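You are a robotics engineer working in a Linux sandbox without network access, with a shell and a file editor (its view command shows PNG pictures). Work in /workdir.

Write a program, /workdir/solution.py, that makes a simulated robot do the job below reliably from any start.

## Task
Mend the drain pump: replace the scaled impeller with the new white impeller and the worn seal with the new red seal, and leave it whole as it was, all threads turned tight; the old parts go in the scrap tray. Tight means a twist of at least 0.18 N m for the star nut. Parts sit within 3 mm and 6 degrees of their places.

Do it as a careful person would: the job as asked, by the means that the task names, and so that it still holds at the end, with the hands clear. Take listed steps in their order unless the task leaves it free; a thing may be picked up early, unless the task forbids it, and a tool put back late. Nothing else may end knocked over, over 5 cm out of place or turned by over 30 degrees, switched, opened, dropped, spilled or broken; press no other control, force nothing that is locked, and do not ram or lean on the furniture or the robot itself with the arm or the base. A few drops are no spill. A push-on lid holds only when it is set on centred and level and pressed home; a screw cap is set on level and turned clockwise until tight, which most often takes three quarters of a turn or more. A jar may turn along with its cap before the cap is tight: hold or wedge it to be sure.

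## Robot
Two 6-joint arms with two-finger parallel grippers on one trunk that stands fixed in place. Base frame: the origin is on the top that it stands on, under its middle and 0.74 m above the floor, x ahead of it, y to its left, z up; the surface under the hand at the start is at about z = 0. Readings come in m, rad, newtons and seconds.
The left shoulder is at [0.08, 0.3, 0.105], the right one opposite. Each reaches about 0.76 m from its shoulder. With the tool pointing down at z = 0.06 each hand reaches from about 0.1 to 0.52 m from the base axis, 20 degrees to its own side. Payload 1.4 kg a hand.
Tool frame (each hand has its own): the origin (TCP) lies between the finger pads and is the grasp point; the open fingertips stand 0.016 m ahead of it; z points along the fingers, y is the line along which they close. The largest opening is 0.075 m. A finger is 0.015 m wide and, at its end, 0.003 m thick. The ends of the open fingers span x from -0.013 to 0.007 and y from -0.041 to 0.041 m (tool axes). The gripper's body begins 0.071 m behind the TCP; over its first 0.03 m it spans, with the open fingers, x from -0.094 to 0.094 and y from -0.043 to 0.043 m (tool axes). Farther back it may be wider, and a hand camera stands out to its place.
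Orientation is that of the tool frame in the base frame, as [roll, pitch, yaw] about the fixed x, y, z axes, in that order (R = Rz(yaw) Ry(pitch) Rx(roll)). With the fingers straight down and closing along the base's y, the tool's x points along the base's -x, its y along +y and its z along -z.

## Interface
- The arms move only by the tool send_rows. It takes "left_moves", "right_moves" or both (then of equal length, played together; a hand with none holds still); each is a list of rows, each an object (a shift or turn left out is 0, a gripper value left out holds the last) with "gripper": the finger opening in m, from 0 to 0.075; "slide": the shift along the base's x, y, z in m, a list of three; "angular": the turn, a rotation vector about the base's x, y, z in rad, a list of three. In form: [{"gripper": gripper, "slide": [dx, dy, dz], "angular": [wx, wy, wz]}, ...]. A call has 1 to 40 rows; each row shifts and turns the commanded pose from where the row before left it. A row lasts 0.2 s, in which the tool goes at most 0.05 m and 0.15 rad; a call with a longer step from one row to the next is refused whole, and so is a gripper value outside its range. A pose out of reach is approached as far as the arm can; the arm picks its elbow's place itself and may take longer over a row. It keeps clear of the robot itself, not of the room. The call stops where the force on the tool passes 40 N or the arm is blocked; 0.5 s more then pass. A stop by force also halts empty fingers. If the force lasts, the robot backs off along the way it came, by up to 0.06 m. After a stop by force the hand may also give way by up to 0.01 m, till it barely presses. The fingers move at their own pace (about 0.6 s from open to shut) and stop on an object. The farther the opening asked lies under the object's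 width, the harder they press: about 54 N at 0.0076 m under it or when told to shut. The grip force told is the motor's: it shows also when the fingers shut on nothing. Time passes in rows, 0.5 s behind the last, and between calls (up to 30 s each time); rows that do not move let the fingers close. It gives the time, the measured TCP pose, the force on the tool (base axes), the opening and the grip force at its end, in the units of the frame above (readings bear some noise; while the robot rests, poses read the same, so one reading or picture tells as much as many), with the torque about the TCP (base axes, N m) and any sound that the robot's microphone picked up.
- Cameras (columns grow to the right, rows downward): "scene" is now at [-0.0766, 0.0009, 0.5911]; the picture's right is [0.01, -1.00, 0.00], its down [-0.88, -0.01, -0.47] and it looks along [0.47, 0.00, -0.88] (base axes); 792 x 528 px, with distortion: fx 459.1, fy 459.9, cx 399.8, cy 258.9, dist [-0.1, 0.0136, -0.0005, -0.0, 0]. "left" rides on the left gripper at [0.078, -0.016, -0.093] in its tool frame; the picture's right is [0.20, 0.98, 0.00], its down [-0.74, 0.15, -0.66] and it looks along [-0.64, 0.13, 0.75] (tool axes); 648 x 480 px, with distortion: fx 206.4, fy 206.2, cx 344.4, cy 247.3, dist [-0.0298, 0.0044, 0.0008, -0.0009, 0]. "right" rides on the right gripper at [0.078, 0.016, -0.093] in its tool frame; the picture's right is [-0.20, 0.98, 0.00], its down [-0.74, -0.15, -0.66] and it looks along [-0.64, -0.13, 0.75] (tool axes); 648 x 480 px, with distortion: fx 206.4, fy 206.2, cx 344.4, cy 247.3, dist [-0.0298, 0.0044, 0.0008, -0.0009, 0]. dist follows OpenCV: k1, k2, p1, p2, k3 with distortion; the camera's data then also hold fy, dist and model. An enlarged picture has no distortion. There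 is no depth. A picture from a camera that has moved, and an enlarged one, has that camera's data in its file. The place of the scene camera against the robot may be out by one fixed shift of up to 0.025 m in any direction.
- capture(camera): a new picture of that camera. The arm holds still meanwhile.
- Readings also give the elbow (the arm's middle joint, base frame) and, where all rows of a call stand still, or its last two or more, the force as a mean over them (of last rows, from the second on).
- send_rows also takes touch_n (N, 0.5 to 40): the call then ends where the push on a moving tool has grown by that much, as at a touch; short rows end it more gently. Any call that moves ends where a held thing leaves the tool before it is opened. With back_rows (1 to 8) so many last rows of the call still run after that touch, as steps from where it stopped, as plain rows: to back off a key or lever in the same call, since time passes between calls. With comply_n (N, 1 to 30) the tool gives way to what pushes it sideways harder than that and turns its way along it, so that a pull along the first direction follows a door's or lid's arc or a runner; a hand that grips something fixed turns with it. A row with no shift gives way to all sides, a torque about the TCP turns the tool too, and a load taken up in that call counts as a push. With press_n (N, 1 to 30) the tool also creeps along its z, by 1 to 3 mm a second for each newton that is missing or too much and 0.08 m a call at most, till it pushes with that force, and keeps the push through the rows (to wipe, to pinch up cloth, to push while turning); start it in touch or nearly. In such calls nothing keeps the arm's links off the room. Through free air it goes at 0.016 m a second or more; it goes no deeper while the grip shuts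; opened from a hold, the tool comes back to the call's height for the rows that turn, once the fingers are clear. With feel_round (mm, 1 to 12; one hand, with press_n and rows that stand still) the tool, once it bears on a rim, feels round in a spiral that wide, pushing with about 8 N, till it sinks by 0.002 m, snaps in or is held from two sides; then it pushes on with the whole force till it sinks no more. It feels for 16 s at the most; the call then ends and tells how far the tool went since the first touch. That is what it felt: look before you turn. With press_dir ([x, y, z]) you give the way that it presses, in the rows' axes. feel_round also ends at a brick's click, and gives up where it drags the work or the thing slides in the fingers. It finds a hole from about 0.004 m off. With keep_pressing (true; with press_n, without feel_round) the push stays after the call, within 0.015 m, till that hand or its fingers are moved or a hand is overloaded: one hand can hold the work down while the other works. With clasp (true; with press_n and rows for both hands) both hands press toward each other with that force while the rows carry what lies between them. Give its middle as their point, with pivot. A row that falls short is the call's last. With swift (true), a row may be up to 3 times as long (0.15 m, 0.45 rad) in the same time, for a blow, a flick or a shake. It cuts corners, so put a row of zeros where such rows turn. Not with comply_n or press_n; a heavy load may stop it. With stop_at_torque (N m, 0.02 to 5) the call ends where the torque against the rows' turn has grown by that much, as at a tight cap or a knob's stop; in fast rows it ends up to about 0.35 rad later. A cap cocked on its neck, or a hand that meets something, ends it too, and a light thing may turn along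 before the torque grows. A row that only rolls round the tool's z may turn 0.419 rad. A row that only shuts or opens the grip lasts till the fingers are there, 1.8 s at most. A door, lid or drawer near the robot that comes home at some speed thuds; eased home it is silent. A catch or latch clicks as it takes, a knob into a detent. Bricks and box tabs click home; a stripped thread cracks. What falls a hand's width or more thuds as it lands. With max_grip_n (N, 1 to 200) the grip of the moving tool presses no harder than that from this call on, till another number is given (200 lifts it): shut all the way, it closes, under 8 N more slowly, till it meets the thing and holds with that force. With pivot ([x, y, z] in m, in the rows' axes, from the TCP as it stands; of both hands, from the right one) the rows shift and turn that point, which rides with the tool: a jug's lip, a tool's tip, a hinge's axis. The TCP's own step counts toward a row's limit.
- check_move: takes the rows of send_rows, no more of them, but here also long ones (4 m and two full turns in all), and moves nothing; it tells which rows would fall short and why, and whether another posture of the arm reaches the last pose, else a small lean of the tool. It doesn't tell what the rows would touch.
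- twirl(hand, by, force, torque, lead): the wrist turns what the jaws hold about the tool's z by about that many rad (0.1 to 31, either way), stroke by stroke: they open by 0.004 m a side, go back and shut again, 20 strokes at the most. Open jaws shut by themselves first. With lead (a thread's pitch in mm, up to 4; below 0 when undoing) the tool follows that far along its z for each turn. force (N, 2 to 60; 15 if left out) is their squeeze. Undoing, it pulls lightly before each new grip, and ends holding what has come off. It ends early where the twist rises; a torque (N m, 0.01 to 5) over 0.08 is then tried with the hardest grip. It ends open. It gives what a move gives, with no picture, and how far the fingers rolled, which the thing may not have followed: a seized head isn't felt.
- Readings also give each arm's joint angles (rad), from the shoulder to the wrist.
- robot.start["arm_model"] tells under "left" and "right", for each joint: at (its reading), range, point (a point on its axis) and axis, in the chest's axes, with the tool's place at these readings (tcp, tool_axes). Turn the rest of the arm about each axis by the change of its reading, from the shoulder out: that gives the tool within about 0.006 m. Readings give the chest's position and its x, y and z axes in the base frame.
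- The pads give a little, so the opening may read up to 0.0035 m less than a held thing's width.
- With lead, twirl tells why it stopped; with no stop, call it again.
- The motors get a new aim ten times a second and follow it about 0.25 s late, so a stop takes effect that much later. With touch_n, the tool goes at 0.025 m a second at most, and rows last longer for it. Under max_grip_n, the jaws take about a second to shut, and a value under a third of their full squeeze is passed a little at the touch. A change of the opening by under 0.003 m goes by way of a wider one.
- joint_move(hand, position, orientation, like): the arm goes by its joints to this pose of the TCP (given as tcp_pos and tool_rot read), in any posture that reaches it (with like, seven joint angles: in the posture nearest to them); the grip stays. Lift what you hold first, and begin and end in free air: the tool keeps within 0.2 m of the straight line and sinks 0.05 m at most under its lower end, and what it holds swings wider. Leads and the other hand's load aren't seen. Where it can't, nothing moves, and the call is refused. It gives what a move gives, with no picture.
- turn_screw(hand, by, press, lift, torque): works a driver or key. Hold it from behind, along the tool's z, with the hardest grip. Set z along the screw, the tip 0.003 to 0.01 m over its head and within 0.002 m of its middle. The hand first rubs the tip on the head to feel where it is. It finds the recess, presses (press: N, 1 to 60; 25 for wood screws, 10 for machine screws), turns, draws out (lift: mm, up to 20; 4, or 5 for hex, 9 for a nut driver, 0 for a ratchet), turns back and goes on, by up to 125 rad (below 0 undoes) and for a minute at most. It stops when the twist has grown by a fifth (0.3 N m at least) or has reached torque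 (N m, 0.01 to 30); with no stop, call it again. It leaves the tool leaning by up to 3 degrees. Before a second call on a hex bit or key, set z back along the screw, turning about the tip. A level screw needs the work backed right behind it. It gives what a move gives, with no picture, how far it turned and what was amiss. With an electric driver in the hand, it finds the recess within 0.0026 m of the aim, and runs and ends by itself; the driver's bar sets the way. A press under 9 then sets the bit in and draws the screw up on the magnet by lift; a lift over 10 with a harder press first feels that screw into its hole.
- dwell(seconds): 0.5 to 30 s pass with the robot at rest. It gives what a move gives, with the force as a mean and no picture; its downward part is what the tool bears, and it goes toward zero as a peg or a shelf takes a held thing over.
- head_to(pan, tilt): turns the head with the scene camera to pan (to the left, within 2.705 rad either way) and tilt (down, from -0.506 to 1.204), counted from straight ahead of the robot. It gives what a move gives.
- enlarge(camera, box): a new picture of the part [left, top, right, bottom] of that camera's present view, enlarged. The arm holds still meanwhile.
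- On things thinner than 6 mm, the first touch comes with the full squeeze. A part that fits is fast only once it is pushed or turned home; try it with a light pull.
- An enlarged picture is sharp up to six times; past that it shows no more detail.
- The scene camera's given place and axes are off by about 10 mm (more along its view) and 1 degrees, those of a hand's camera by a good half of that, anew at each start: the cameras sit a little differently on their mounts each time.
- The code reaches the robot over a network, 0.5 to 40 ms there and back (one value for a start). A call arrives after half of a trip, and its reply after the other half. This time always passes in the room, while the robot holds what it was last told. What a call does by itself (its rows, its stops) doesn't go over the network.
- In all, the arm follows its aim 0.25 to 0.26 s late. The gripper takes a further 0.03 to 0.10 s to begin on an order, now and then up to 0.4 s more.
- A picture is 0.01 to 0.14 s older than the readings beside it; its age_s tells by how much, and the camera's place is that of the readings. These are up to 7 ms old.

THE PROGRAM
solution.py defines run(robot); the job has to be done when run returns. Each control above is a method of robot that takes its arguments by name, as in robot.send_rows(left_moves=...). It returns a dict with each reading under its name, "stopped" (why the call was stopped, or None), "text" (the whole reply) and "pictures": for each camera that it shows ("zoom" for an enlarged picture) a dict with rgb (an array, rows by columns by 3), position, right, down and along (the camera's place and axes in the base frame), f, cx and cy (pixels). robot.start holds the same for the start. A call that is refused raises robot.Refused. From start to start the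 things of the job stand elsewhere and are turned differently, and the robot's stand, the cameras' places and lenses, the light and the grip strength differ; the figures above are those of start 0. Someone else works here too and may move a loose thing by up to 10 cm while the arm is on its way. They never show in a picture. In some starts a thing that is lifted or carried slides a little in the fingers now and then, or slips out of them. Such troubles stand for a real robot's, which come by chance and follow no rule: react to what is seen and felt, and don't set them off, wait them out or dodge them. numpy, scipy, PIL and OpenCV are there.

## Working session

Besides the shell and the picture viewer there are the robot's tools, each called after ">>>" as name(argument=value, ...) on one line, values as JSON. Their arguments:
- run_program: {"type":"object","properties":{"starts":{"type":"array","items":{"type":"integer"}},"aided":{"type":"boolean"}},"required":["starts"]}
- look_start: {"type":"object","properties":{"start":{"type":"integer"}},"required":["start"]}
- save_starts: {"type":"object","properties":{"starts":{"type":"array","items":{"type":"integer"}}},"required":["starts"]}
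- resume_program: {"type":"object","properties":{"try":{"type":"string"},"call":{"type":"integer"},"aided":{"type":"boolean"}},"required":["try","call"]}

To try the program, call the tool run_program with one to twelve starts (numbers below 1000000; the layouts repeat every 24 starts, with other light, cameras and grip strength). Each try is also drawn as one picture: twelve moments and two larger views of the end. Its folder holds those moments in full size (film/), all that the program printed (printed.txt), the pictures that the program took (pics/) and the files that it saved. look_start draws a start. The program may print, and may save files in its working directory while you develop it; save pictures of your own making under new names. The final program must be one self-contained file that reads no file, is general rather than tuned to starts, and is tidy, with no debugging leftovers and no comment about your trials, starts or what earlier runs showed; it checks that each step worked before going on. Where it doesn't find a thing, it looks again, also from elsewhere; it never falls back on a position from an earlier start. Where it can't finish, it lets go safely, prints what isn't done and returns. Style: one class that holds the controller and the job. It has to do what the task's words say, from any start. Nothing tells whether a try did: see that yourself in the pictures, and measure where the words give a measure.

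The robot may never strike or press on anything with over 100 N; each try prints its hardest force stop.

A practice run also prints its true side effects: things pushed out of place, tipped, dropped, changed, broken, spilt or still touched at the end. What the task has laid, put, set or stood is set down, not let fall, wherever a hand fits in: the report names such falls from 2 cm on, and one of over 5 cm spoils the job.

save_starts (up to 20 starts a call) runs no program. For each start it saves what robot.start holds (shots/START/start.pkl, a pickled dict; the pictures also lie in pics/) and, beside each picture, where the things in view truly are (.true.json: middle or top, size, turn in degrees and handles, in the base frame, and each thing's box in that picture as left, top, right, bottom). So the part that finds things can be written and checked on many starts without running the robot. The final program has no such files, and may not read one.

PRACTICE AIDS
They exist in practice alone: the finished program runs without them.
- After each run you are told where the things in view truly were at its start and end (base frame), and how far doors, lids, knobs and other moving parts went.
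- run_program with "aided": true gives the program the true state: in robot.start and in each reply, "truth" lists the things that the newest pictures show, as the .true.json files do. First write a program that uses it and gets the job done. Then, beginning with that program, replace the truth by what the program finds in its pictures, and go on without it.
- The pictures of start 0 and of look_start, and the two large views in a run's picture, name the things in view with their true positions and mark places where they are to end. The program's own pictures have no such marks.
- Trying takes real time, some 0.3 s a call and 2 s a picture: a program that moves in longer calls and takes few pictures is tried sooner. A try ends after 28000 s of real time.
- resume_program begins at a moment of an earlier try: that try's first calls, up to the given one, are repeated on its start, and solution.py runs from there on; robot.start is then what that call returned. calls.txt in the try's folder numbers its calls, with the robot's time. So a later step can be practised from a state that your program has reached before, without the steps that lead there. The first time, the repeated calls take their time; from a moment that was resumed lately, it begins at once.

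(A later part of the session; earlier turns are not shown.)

```bash
cd /workdir; cut -c1-200 runs/012_start1/out.txt
```

```text
0/0 ===== look the bench over
1/0 stand 0.95 [-9.2 -6.   8.3 -0.   0.  -0. ]
1/0 pump 0.8852459 [ 184.5 -149.7    2.5   -0.3   -0.4   -0.3]
6/14 eye 1.00 [-0.3  4.4  2.   0.   0.  -0. ]
8/18 pump q0.94 miss [-8.8  3.7  0.9  1.   1.3 -1.6]
10/22 pump q0.94 miss [ 0.8 -0.8 -0.1  0.2 -0.5  0.3]
12/27 pump q0.96 miss [-2.9  0.  -1.1 -0.1  0.4 -0.2]
16/35 search white impeller 0.78530985 [ 278.7 -327.7   -0. ]
16/35 search red seal 0.00 None
16/35 search scrap tray 0.8747902 [237.9 105.2  -5.9]
16/35 search red seal 0.00 None
16/35 search red seal 0.66076964 [ 183.7 -500.4   17.9]
16/35 ===== take off the first nut
18/41 pump q0.95 miss [ 1.7 -0.8  0.5  0.1 -0.4 -0.2]
20/43 pump q0.90 miss [ 0.2 -0.  -0.4  0.5 -0.  -0.1]
48/106 pull 0.2 [0.2, -1.0, -8.3]
53/115 pull 7.0 [-1.1, -0.1, -0.6]
55/116 held q0.89 moved [ 1.1  0.1  0.9  0.1 -0.5 27.6]
56/116 park first nut [ 320. -412.    0.] [-0.   0.  -0.1]
59/127 held q0.91 moved [ 0.1 -0.1 -0.2 -0.  -0.1 -0.3]
61/131 set down first nut 6 lag 5.2 [0.3, -0.2, 4.0]
65/134 parked q0.84 [ 319.  -411.9   -0.1]
65/134 ===== take off the second nut
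67/140 pump q0.98 miss [ 1.6 -1.8 -0.7 -0.6 -0.2  0. ]
69/142 pump q0.98 miss [ 0.9 -0.1 -0.4 -0.4 -0.3  0.1]
97/205 pull 0.1 [1.2, -2.2, -8.3]
102/215 pull 6.0 [0.4, -0.6, -0.1]
104/216 held q0.78 moved [ 0.8  0.1  1.5  0.   0.   1.3]
105/216 park second nut [140.  -4.   0.] [-0.   0.  -0.3]
107/225 held q0.86 moved [ 0.3 -0.1 -0.6  0.2 -0.3 -0.3]
109/229 set down second nut 6 lag 7.2 [0.3, 0.3, 6.6]
113/232 parked q0.59 [139.9  -3.5   1.8]
113/232 ===== take off the third nut
115/240 pump q0.94 miss [-1.1  1.8  1.5  0.2 -0.4  0. ]
117/241 pump q0.93 miss [-0.3  0.  -0.6 -0.1  0.1  0. ]
145/305 pull 0.6 [1.5, -1.6, -10.3]
150/314 pull 6.9 [0.1, -0.3, -1.6]
152/316 held q0.86 moved [ 0.2  0.1 -0.7  0.   0.2 23.2]
153/316 park third nut [ 272. -472.    0.] [-0.  -0.  -0.1]
156/327 held q0.87 moved [-0.1 -0.1 -0.2 -0.   0.2 -4.9]
158/331 set down third nut 6 lag 6.0 [0.2, -0.8, 4.0]
162/334 parked q0.83 [ 271.6 -472.     0.7]
162/334 ===== take off the clamp ring
163/334 plan clamp ring right -14.5 [array([ 0.,  0.,  0.])]
165/342 pump q0.95 miss [-0.2  1.2 -0.4 -0.1  0.3  0.1]
167/344 pump q0.92 miss [-0.3  1.   0.1 -0.   0.1  0.1]
170/348 held q0.93 moved [-0.5 -0.2  0.6  0.   0.5 -0. ]
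171/348 park clamp ring [  92. -580.    0.] [-0. -0. -0.]
173/357 held q0.91 moved [ 0.  -0.1 -0.  -0.  -0.   0. ]
175/361 set down clamp ring 6 lag 7.1 [0.9, -0.5, 3.9]
179/364 parked q0.88 [  90.8 -581.4    1.7]
179/364 ===== take off the housing
180/364 plan housing right -4.4 [array([ 0. ,  0. , -0.2])]
182/374 pump q0.91 miss [ 0.1 -0.5 -0.1 -0.1  0.1 -0.1]
184/376 pump q0.89 miss [ 0.4  0.   0.2 -0.  -0.1  0.1]
187/380 held q0.93 moved [ 0.7 -0.6  0.5 -0.1 -0.1  0.1]
188/380 park housing [ 236. -400.    0.] [ 0.   0.   0.4]
190/384 held q0.96 moved [-0.  -0.1  0.  -0.  -0.  -0.1]
192/388 set down housing 6 lag 5.5 [0.4, -0.4, 4.2]
196/391 parked q0.96 [ 235.7 -402.2   -0.2]
196/391 ===== scrap the worn seal
197/391 plan worn seal right -42.4 [array([ 0. ,  0. , -0.8]), array([ 0. ,  0. , -1.4])]
199/398 pump q0.88 miss [ 0.4 -0.2  0.   0.  -0.1  0.1]
201/400 pump q0.79 miss [ 0.3 -0.4 -0.1  0.   0.1  0. ]
205/404 held q0.95 moved [-0.   0.5  0.6  0.3  0.1  0. ]
208/410 relocate scrap tray 0.81284434 [-1.2  2.   4.3]
211/415 set down worn seal 6 lag 16.9 [0.8, -0.3, 6.0]
214/418 ===== scrap the scaled impeller
215/418 plan scaled impeller right -18.2 [array([ 0. , -0.1, -0. ]), array([ 0. , -0.1,  0. ])]
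217/429 pump q0.91 miss [-1.4  0.4 -0.  -0.1  0.2  0. ]
219/430 pump q0.90 miss [-0.4  0.3 -0.1 -0.   0.1  0. ]
223/436 held q0.89 moved [ 0.4  0.3 -0.4  0.  -0.8  0. ]
226/440 relocate scrap tray 0.87072897 [-2.2 -0.8  0.2]
229/445 set down scaled impeller 6 lag 7.7 [0.6, 1.2, 5.0]
232/448 ===== fit the white impeller
233/448 plan white impeller right -15.6 [array([ 0. ,  0. , -0.2]), array([ 0.,  0.,  0.])]
235/456 relocate white impeller 0.9139648 [-2.1 -2.6 -2.7]
237/458 pick q0.79 [-0.4  0.1  0.5 -0.3  0.3 -0. ]
239/459 pick q0.74 [ 0.3  0.5  0.1 -0.2  0.2 -0. ]
243/464 held q0.80 moved [-0.  -1.   0.1 -0.2  0.   0. ]
245/470 pump q0.90 miss [ 0.8  0.   0.1  0.  -0.1 -0.2]
245/470 held q0.65 moved [-0.4  0.   0.4 -0.1 -0.1  0. ]
245/470 line up 34.0 [-0.7 -0.3 42.  -0.1 -0.4 -0. ]
247/471 pump q0.88 miss [ 0.5  0.1 -0.2  0.1 -0.  -0. ]
247/471 held q0.65 moved [ 0.1  0.   0.1  0.  -0.2  0. ]
247/471 line up 34.0 [-1.2  0.  34.4  0.  -0.2  0. ]
249/472 pump q0.88 miss [ 0.5  0.2 -0.2  0.1 -0.  -0. ]
249/472 held q0.64 moved [ 0.  -0.  -0.1  0.   0.  -0. ]
249/472 line up 34.0 [-0.7 -0.1 33.7  0.  -0.1 -0. ]
251/477 pump q0.88 miss [-0.4 -0.6  0.6 -0.1  0.1  0. ]
251/477 held q0.00 moved [ 0.6 -1.8 -0.8 -1.5  1.3 -0.2]
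251/477 inserted white impeller aside 0.5 above -0.1 askew 0.2 [0.4, 0.4, 4.7]
255/480 pump q0.87 miss [ 0.   1.  -0.3  0.1 -0.1  0.1]
255/480 fitted white impeller q0.87 aside 1.0 above -0.9 askew 1.4
255/480 ===== fit the red seal
256/480 plan red seal right -17.9 [array([ 0.,  0.,  0.]), array([ 0. ,  0. , -0.9])]
258/489 relocate red seal 0.74157685 [-0.1 -0.   0.2]
260/491 pick q0.94 [ 0.6 -0.3  0.  -0.3  0.8 -0. ]
262/493 pick q0.86 [ 0.6  0.8 -0.1 -0.3  0.7 -0. ]
266/498 held q1.00 moved [-1.6 -0.3  0.3 -0.4  1.2  0. ]
268/505 pump q0.82 miss [ 0.4 -1.3  0.  -0.1 -0.1  0.1]
268/505 held q0.93 moved [-0.1  0.  -0.2  0.  -0.  -0. ]
268/505 line up 14.5 [-3.2  0.4 23.9 -0.  -0.1  0. ]
270/506 pump q0.83 miss [ 0.2 -0.1 -0.1 -0.  -0.1  0. ]
270/506 held q0.92 moved [-0.1 -0.   0.   0.1  0.   0. ]
270/506 line up 14.5 [-0.2 -0.5 14.4  0.1 -0.1 -0. ]
272/509 pump q0.79 miss [-0.1 -0.3  0.2  0.   0.1  0.1]
272/509 held q0.77 moved [ 0.1 -0.  -0.3 -0.   0.  -0. ]
272/509 inserted red seal aside 0.9 above -0.2 askew 0.1 [0.0, -0.1, 7.3]
276/513 pump q0.87 miss [ 1.   0.4 -0.1  0.2 -0.1 -0.2]
276/513 fitted red seal q0.80 aside 1.0 above -0.1 askew 2.5
276/513 ===== fit the housing
277/513 plan housing right -4.6 [array([ 0.,  0.,  0.]), array([ 0. ,  0. , -0.6])]
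279/520 relocate housing 0.5159986 [-56.3  61.6  -1.3]
280/520 plan housing right -15.1 [array([ 0. ,  0. , -1.2]), array([ 0. ,  0. , -1.6])]
282/526 relocate housing 0.7459898 [ 0.3  1.3  0.5]
284/528 pick q0.82 [ 0.5  0.3  1.1 -0.6  0.1  0.9]
286/530 pick q0.85 [-0.5  0.5  0.1 -0.6  0.1  0.3]
290/535 held q0.81 moved [-0.3 -0.2 -0.1 -0.4  0.1  1.2]
292/540 pump q0.87 miss [-1.1 -1.1 -0.1 -0.2 -0.1 -0. ]
292/540 held q0.90 moved [-0.1  0.1 -0.1  0.1  0.1  2.6]
292/540 line up 22.0 [-4.1 -2.7 29.8 -0.3  0.1  2.7]
294/541 pump q0.91 miss [-0.2  0.   0.5 -0.  -0.1  0.1]
294/541 held q0.85 moved [ 0. -0. -0. -0. -0. -0.]
294/541 line up 22.0 [ 0.3 -0.  21.2 -0.2 -0.   0.3]
296/545 pump q0.89 miss [-0.8 -0.4 -0.2 -0.2  0.1  0.1]
296/545 held q0.90 moved [-0.  0.  0.  0. -0. -0.]
296/545 inserted housing aside 1.0 above 0.5 askew 0.2 [1.4, -0.9, 5.0]
300/548 pump q0.88 miss [ 0.6  0.5  0.   0.  -0.2 -0.1]
300/548 fitted housing q0.84 aside 0.3 above 0.3 askew 0.2
300/548 ===== fit the clamp ring
301/548 plan clamp ring right -14.6 [array([ 0.,  0.,  0.]), array([ 0.,  0.,  0.])]
304/560 relocate clamp ring 0.8659903 [-2.4 -2.8 -0.9]
306/562 pick q0.86 [ 0.1 -0.1  0.4  0.7 -0.2 -0. ]
308/564 pick q0.91 [-0.1 -0.8  0.   0.8 -0.1  0.1]
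312/569 held q0.89 moved [ 0.4  0.8  0.4  0.9 -0.   0.4]
314/578 pump q0.88 miss [-0.6  0.8 -0.1 -0.   0.3 -0.1]
314/578 held q0.91 moved [-0.8  0.1 -0.4 -0.5 -0.   4.1]
314/578 line up 37.0 [ 0.  -2.  44.  -0.6  0.1  3.6]
316/579 pump q0.88 miss [-0.7  0.8  0.1  0.1  0.2  0.2]
316/579 held q0.93 moved [ 0.  0. -0. -0. -0. -0.]
316/579 line up 37.0 [-0.3 -2.1 36.5 -0.5 -0.2  0.9]
318/580 pump q0.87 miss [ 0.4  0.4 -0.1  0.1  0.2 -0.1]
318/580 held q0.92 moved [-0.  -0.   0.  -0.1  0.   0. ]
318/580 line up 37.0 [ 0.   1.3 35.9  0.1 -0.  -0.4]
320/581 pump q0.88 miss [ 0.3 -0.1 -0.2 -0.1 -0.1  0. ]
320/581 held q0.90 moved [-0.  0. -0. -0.  0.  0.]
320/581 line up 37.0 [-0.5  0.8 36.2  0.1  0.1 -0.4]
322/586 pump q0.91 miss [ 0.4 -0.8  0.3 -0.2  0.  -0. ]
322/586 held q0.85 moved [-0.   0.  -0.1 -0.  -0.3  0.2]
322/586 inserted clamp ring aside 0.9 above 0.7 askew 0.2 [0.5, 0.4, 3.8]
326/590 pump q0.90 miss [ 0.1  0.3 -0.3  0.  -0.  -0.1]
326/590 fitted clamp ring q0.83 aside 0.4 above 0.5 askew 0.5
326/590 ===== tighten the first nut
327/590 plan first nut right -12.8 [array([ 0.,  0.,  0.]), array([ 0. ,  0. , -0.4])]
329/597 relocate first nut 0.94273216 [ 1.6 -2.1 -4.8]
331/600 pick q0.84 [-1.5  1.4  3.3  0.   0.6  0.3]
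333/602 pick q0.89 [ 0.3  1.9  0.9 -0.4  0.3  0.1]
337/606 held q0.88 moved [-0.7 -1.6 -0.4 -0.3  0.3 -0.4]
340/617 pump q0.93 miss [-3.2 -0.6  0.1 -0.2  0.2  0. ]
340/617 held q0.92 moved [ 0.1 -0.1 -0.3  0.1  0.1 -0.5]
340/617 line up 14.5 [ 6.9 -0.4 22.7 -0.3 -0.1  0. ]
342/618 pump q0.92 miss [-0.3  0.1  0.  -0.1 -0.1  0. ]
342/618 held q0.88 moved [ 0.   0.  -0.1 -0.   0.   0.3]
342/618 line up 14.5 [ 0.4 -0.8 13.9 -0.4  0.   0. ]
344/619 pump q0.91 miss [-0.3  1.   0.1  0.1 -0.1  0. ]
344/619 held q0.88 moved [-0.1  0.   0.1 -0.1  0.1 -0.3]
344/619 line up 14.5 [ 0.  -0.4 12.5 -0.1 -0.2 -0. ]
346/621 pump q0.92 miss [-0.3 -0.7  0.2 -0.1 -0.   0.1]
346/621 held q0.90 moved [ 0.1 -0.1 -0.3  0.1  0.3 -0.1]
346/621 inserted first nut aside 0.2 above 6.3 askew 0.1 [0.4, -0.1, 2.5]
346/621 start height 4.8
348/629 stroke 0 None roll -2.01 [-1.5, 1.3, -0.3] [-0.04, 0.0, 0.05] head pan, tilt: [-0.379, 1.075]
350/632 pump q0.90 miss [ 0.3 -0.4 -0.3  0.   0.1 -0.1]
350/632 nut q0.87 (np.float64(0.027316982668741434), np.float64(5.740642003626462), np.float64(0.007033499981496466))
352/640 stroke 1 None roll -2.01 [1.8, 0.8, 1.2] [-0.21, 0.21, 0.05] head pan, tilt: [-0.379, 1.075]
354/643 pump q0.91 miss [ 0.2  1.1 -0.1  0.1 -0.1 -0. ]
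354/643 nut q0.90 (np.float64(0.10406043317794393), np.float64(5.078895976679547), np.float64(0.006404302640697396))
356/651 stroke 2 None roll -2.01 [-0.9, 0.1, 1.5] [-0.09, 0.05, 0.05] head pan, tilt: [-0.379, 1.075]
358/654 pump q0.90 miss [ 0.7 -0.7  0.1 -0.2 -0.1  0.1]
358/654 nut q0.80 (np.float64(0.024295206305412348), np.float64(4.468788861732833), np.float64(0.0040612672577015054))
360/662 stroke 3 None roll -2.00 [2.1, 1.5, 2.7] [-0.18, 0.06, 0.08] head pan, tilt: [-0.379, 1.075]
362/666 pump q0.92 miss [-0.3 -0.2  0.1  0.1  0.1 -0.3]
362/666 nut q0.87 (np.float64(0.06768061752118278), np.float64(3.9314252384159687), np.float64(0.007421260019247013))
364/674 stroke 4 None roll -2.00 [1.1, -0.4, 2.3] [-0.16, 0.12, 0.04] head pan, tilt: [-0.379, 1.075]
366/677 pump q0.91 miss [ 0.2 -0.1 -0.2 -0.1 -0.2  0.2]
366/677 nut q0.89 (np.float64(0.13848966347771868), np.float64(3.2801100320642007), np.float64(0.009110982365006173))
368/685 stroke 5 None roll -2.00 [0.1, -1.1, 1.9] [-0.1, -0.17, 0.0] head pan, tilt: [-0.379, 1.075]
370/688 pump q0.91 miss [-0.3 -0.3  0.2  0.   0.2 -0.3]
370/688 nut q0.87 (np.float64(0.16286931062754922), np.float64(2.704121594156092), np.float64(0.005322575769533659))
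372/696 stroke 6 None roll -2.01 [2.5, -0.1, 3.4] [-0.16, 0.24, 0.0] head pan, tilt: [-0.379, 1.075]
374/699 pump q0.92 miss [-0.   0.7 -0.2  0.1 -0.1  0.1]
374/699 nut q0.88 (np.float64(0.07389682319293563), np.float64(2.082187251132538), np.float64(0.0036878723757578498))
376/707 stroke 7 None roll -2.01 [1.2, 0.8, 3.4] [-0.16, 0.2, 0.05] head pan, tilt: [-0.379, 1.075]
378/710 pump q0.91 miss [-0.1 -0.4  0.1 -0.   0.2 -0.2]
378/710 nut q0.89 (np.float64(0.10978019401760501), np.float64(1.3777625448282294), np.float64(0.004512054683936236))
380/718 stroke 8 None roll -2.00 [0.2, -2.0, 2.2] [-0.01, -0.19, 0.03] head pan, tilt: [-0.379, 1.075]
382/721 pump q0.92 miss [-0.1 -0.4 -0.1 -0.   0.1 -0. ]
382/721 nut q0.86 (np.float64(0.08185172376571749), np.float64(0.7877053940131873), np.float64(0.004489169457389359))
384/728 short stopped in row 19 (right hand): the torque grew by the amount asked; the commanded pose is now the measured one stopped in row 19 (right hand): the torque grew by the amount asked; the c
384/728 stroke 9 stopped in row 19 (right hand): the torque grew by the amount asked; the commanded pose is now the measured one roll -0.34 [-0.8, -0.3, 0.7] [-0.08, -0.05, -0.08] stopped in row 19 (r
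386/731 pump q0.91 miss [-0.1  0.3 -0.2 -0.1 -0.2  0.2]
386/731 nut q0.92 (np.float64(0.12061079343487716), np.float64(0.339583781482645), np.float64(0.0038714329920737666))
387/733 ===== tighten the second nut
388/733 plan second nut right -17.8 [array([ 0. ,  0. , -0.3]), array([ 0. ,  0. ,  0.4])]
390/741 relocate second nut 0.8209817 [ 0.5  4.5 -6.4]
392/743 pick q0.64 [-1.7 -1.2  4.5 -0.1  0.2  0.7]
394/745 pick q0.72 [-1.  -0.8  1.5  0.1 -0.   0.2]
397/749 held q0.82 moved [ 1.5 -1.1  0.4 -0.2  0.2 -0. ]
399/758 pump q0.97 miss [ 0.5 -1.8 -0.5 -0.2 -0.   0.2]
399/758 held q0.88 moved [ 0.1 -0.  -0.4  0.1 -0.1 -0.6]
399/758 line up 14.5 [-2.   0.3 20.7 -0.3  0.6 -0. ]
401/759 pump q0.96 miss [ 0.2 -0.1  0.2 -0.2 -0.   0.1]
401/759 held q0.85 moved [ 0.1  0.2 -0.2  0.  -0.1 -0.7]
401/759 line up 14.5 [-0.8  0.1 14.7  0.3  0.1 -0. ]
403/761 pump q0.92 miss [-0.4 -0.4  0.2  0.1  0.   0. ]
403/761 held q0.82 moved [-0.  -0.2  0.  -0.2  0.   0.3]
403/761 inserted second nut aside 0.3 above 6.6 askew 0.5 [-2.3, 1.7, 5.9]
403/761 start height 5.5
405/769 stroke 0 None roll -1.99 [-0.5, 1.9, 0.8] [-0.04, -0.05, 0.06] head pan, tilt: [-0.379, 1.075]
407/772 pump q0.95 miss [ 0.4  0.6 -0.1  0.2 -0.  -0. ]
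407/772 nut q0.94 (np.float64(0.13267880323705833), np.float64(5.934189798959835), np.float64(0.012016620731299194))
409/780 stroke 1 None roll -2.00 [-2.4, 0.3, 0.0] [-0.05, -0.01, 0.01] head pan, tilt: [-0.379, 1.075]
411/783 pump q0.94 miss [-0.2 -1.1 -0.5 -0.   0.2 -0.2]
411/783 nut q0.90 (np.float64(0.3056172921300273), np.float64(5.256472627457171), np.float64(0.011568660243877819))
413/791 stroke 2 None roll -2.00 [0.8, 1.5, 2.2] [-0.15, 0.11, 0.09] head pan, tilt: [-0.379, 1.075]
415/794 pump q0.91 miss [ 0.2  1.1  0.1 -0.1 -0.1  0. ]
415/794 nut q0.90 (np.float64(0.1864681813391383), np.float64(4.325881340457599), np.float64(0.004446249519963547))
417/802 stroke 3 None roll -1.99 [-0.2, 0.6, 0.7] [0.08, -0.08, 0.09] head pan, tilt: [-0.379, 1.075]
419/805 pump q0.92 miss [-0.4 -0.2 -0.1 -0.1 -0.   0.1]
419/805 nut q0.93 (np.float64(0.15824740372730603), np.float64(3.7262263892890104), np.float64(0.0028564648033191213))
421/813 stroke 4 None roll -2.00 [-1.8, 1.8, -0.3] [-0.01, -0.05, 0.0] head pan, tilt: [-0.379, 1.075]
423/816 pump q0.96 miss [ 0.5  0.4  0.1  0.1 -0.1  0. ]
423/816 nut q0.89 (np.float64(0.08395824890721154), np.float64(3.1281094104167835), np.float64(0.004799553305010474))
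425/824 stroke 5 None roll -2.00 [0.6, 0.3, 2.8] [-0.15, 0.17, -0.01] head pan, tilt: [-0.379, 1.075]
427/828 pump q0.92 miss [-0.1 -0.6 -0.   0.2  0.2 -0.3]
427/828 nut q0.85 (np.float64(0.2850990759785926), np.float64(2.9554721209319865), np.float64(0.007694082583320358))
429/836 stroke 6 None roll -2.00 [-0.2, 1.5, 2.0] [-0.18, 0.03, 0.06] head pan, tilt: [-0.379, 1.075]
431/839 pump q0.88 miss [ 0.3  0.6 -0.1  0.3 -0.  -0.1]
431/839 nut q0.90 (np.float64(0.40455556256130504), np.float64(2.250901479677651), np.float64(0.012412221604274099))
433/847 stroke 7 None roll -2.00 [2.3, 0.4, 2.6] [-0.16, 0.08, 0.04] head pan, tilt: [-0.379, 1.075]
435/850 pump q0.91 miss [-0.4 -0.4  0.3 -0.2  0.1  0.3]
435/850 nut q0.87 (np.float64(0.06460813134925866), np.float64(1.3707100268510288), np.float64(0.005587627345393556))
437/858 stroke 8 None roll -2.00 [-0.3, 1.6, 2.1] [-0.2, 0.06, 0.0] head pan, tilt: [-0.379, 1.075]
439/862 pump q0.90 miss [-0.2  0.4  0.2  0.  -0.1  0.1]
439/862 nut q0.93 (np.float64(0.1636293658384491), np.float64(0.7431989130442958), np.float64(0.008025730622001886))
441/868 short stopped in row 18 (right hand): the torque grew by the amount asked; the commanded pose is now the measured one stopped in row 18 (right hand): the torque grew by the amount asked; the c
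441/868 stroke 9 stopped in row 18 (right hand): the torque grew by the amount asked; the commanded pose is now the measured one roll -0.27 [-0.7, -0.1, 0.3] [-0.07, -0.08, 0.0] stopped in row 18 (rig
443/871 pump q0.91 miss [ 0.1 -1.2 -0.1 -0.3  0.2 -0.3]
443/871 nut q0.92 (np.float64(0.08851329016405723), np.float64(0.2836621709564753), np.float64(0.006477642340743735))
444/872 ===== tighten the third nut
445/872 plan third nut right -13.0 [array([ 0.,  0.,  0.]), array([ 0. ,  0. ,  0.1])]
448/884 relocate third nut 0.8084741 [-0.2 -0.  -5.2]
450/886 pick q0.78 [-0.9  1.5  3.5  0.2  0.6  0.5]
452/888 pick q0.83 [-0.1  0.3  0.  -0.3  0.4  0.8]
456/893 held q0.92 moved [-0.3  0.3  0.3 -0.3  0.5 -0.1]
459/904 pump q0.97 miss [-0.3  1.7  0.6  0.2 -0.3  0.3]
459/904 held q0.86 moved [ 0.1 -0.1 -0.6  0.   0.1 -0.7]
459/904 line up 14.5 [-0.7 -1.2 22.5 -1.9  1.7  0. ]
461/904 pump q0.97 miss [-0.1 -0.  -0.3 -0.1 -0.1  0. ]
461/904 held q0.84 moved [-0.1 -0.   0.1  0.   0.1  0.5]
461/904 line up 14.5 [-0.  -0.  14.7  0.3  0.2  0. ]
463/907 pump q0.98 miss [-0.2 -0.1  0.2 -0.1 -0.1  0.1]
463/907 held q0.83 moved [ 0.  -0.  -0.1  0.1  0.1 -0.1]
463/907 inserted third nut aside 0.4 above 6.2 askew 0.3 [-2.1, 1.2, 7.1]
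463/907 start height 4.4
465/914 stroke 0 None roll -2.00 [-1.7, 1.7, -1.1] [0.02, 0.01, 0.06] head pan, tilt: [-0.379, 1.075]
467/917 pump q0.98 miss [ 0.5  0.5  0.1  0.1 -0.1 -0.1]
467/917 nut q0.87 (np.float64(0.12240059168099754), np.float64(5.722927877752156), np.float64(0.009250184735382973))
469/926 stroke 1 None roll -2.00 [-1.1, 1.4, 1.1] [0.07, -0.09, 0.06] head pan, tilt: [-0.379, 1.075]
471/929 pump q0.97 miss [ 1.3 -0.1 -0.3  0.  -0.2 -0.4]
471/929 nut q0.89 (np.float64(0.17558556956284874), np.float64(5.048871238835105), np.float64(0.007883961971874917))
473/937 stroke 2 None roll -2.00 [-0.6, 0.2, 0.2] [-0.05, 0.0, -0.04] head pan, tilt: [-0.379, 1.075]
475/940 pump q0.98 miss [-0.8  0.1 -0.2  0.   0.1 -0.1]
475/940 nut q0.87 (np.float64(0.2637282329944584), np.float64(4.388463295324399), np.float64(0.011895265705528466))
477/948 stroke 3 None roll -2.00 [-0.5, 0.9, 1.0] [-0.11, 0.05, 0.03] head pan, tilt: [-0.379, 1.075]
479/951 pump q0.97 miss [-0.1  0.2 -0.   0.1  0.  -0.1]
479/951 nut q0.85 (np.float64(0.17038410705911183), np.float64(3.7003259372061876), np.float64(0.009281737733164859))
481/959 stroke 4 None roll -1.99 [-0.4, 0.9, -0.3] [0.08, -0.08, 0.05] head pan, tilt: [-0.379, 1.075]
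483/962 pump q0.95 miss [-0.4  0.6  0.2 -0.  -0.1  0.3]
483/962 nut q0.86 (np.float64(0.2302864270609513), np.float64(3.2278432757318427), np.float64(0.01176350173823385))
485/970 stroke 5 None roll -2.01 [-1.1, 1.4, 1.9] [-0.05, -0.14, 0.04] head pan, tilt: [-0.379, 1.075]
487/974 pump q0.97 miss [-0.   0.  -0.2  0.  -0.1  0.1]
487/974 nut q0.90 (np.float64(0.1891364857235083), np.float64(2.473213425729341), np.float64(0.008364712224982702))
489/982 stroke 6 None roll -2.01 [0.3, 0.9, 2.5] [-0.22, 0.2, 0.06] head pan, tilt: [-0.379, 1.075]
491/985 pump q0.97 miss [ 0.6 -1.4  0.  -0.2  0.  -0.2]
491/985 nut q0.86 (np.float64(0.23111010621693043), np.float64(1.9802623655393035), np.float64(0.006855700854718609))
493/993 stroke 7 None roll -2.01 [-1.1, 0.9, 0.5] [0.11, -0.33, 0.0] head pan, tilt: [-0.379, 1.075]
495/996 pump q0.97 miss [-0.3  0.8 -0.   0.1  0.1 -0.1]
495/996 nut q0.90 (np.float64(0.20428230046673046), np.float64(1.1514112267677206), np.float64(0.009861434924031895))
497/1004 stroke 8 None roll -2.01 [-0.5, 0.5, 0.2] [0.14, -0.23, 0.03] head pan, tilt: [-0.379, 1.075]
499/1007 pump q0.97 miss [-0.4 -0.7  0.1 -0.1  0.1 -0. ]
499/1007 nut q0.86 (np.float64(0.12960232275656888), np.float64(0.678179753343386), np.float64(0.006106171776279901))
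501/1014 short stopped in row 21 (right hand): the torque grew by the amount asked; the commanded pose is now the measured one stopped in row 21 (right hand): the torque grew by the amount asked; the 
501/1014 stroke 9 stopped in row 21 (right hand): the torque grew by the amount asked; the commanded pose is now the measured one roll -0.64 [-0.2, 1.2, 0.6] [-0.15, 0.01, 0.0] stopped in row 21 (righ
503/1018 pump q0.97 miss [ 0.5  0.4  0.   0.1 -0.  -0.1]
503/1018 nut q0.92 (np.float64(0.13946508915506511), np.float64(0.3811621001657386), np.float64(0.010323816345624988))
504/1019 ===== clear the hands
506/1029 END real 1058
```

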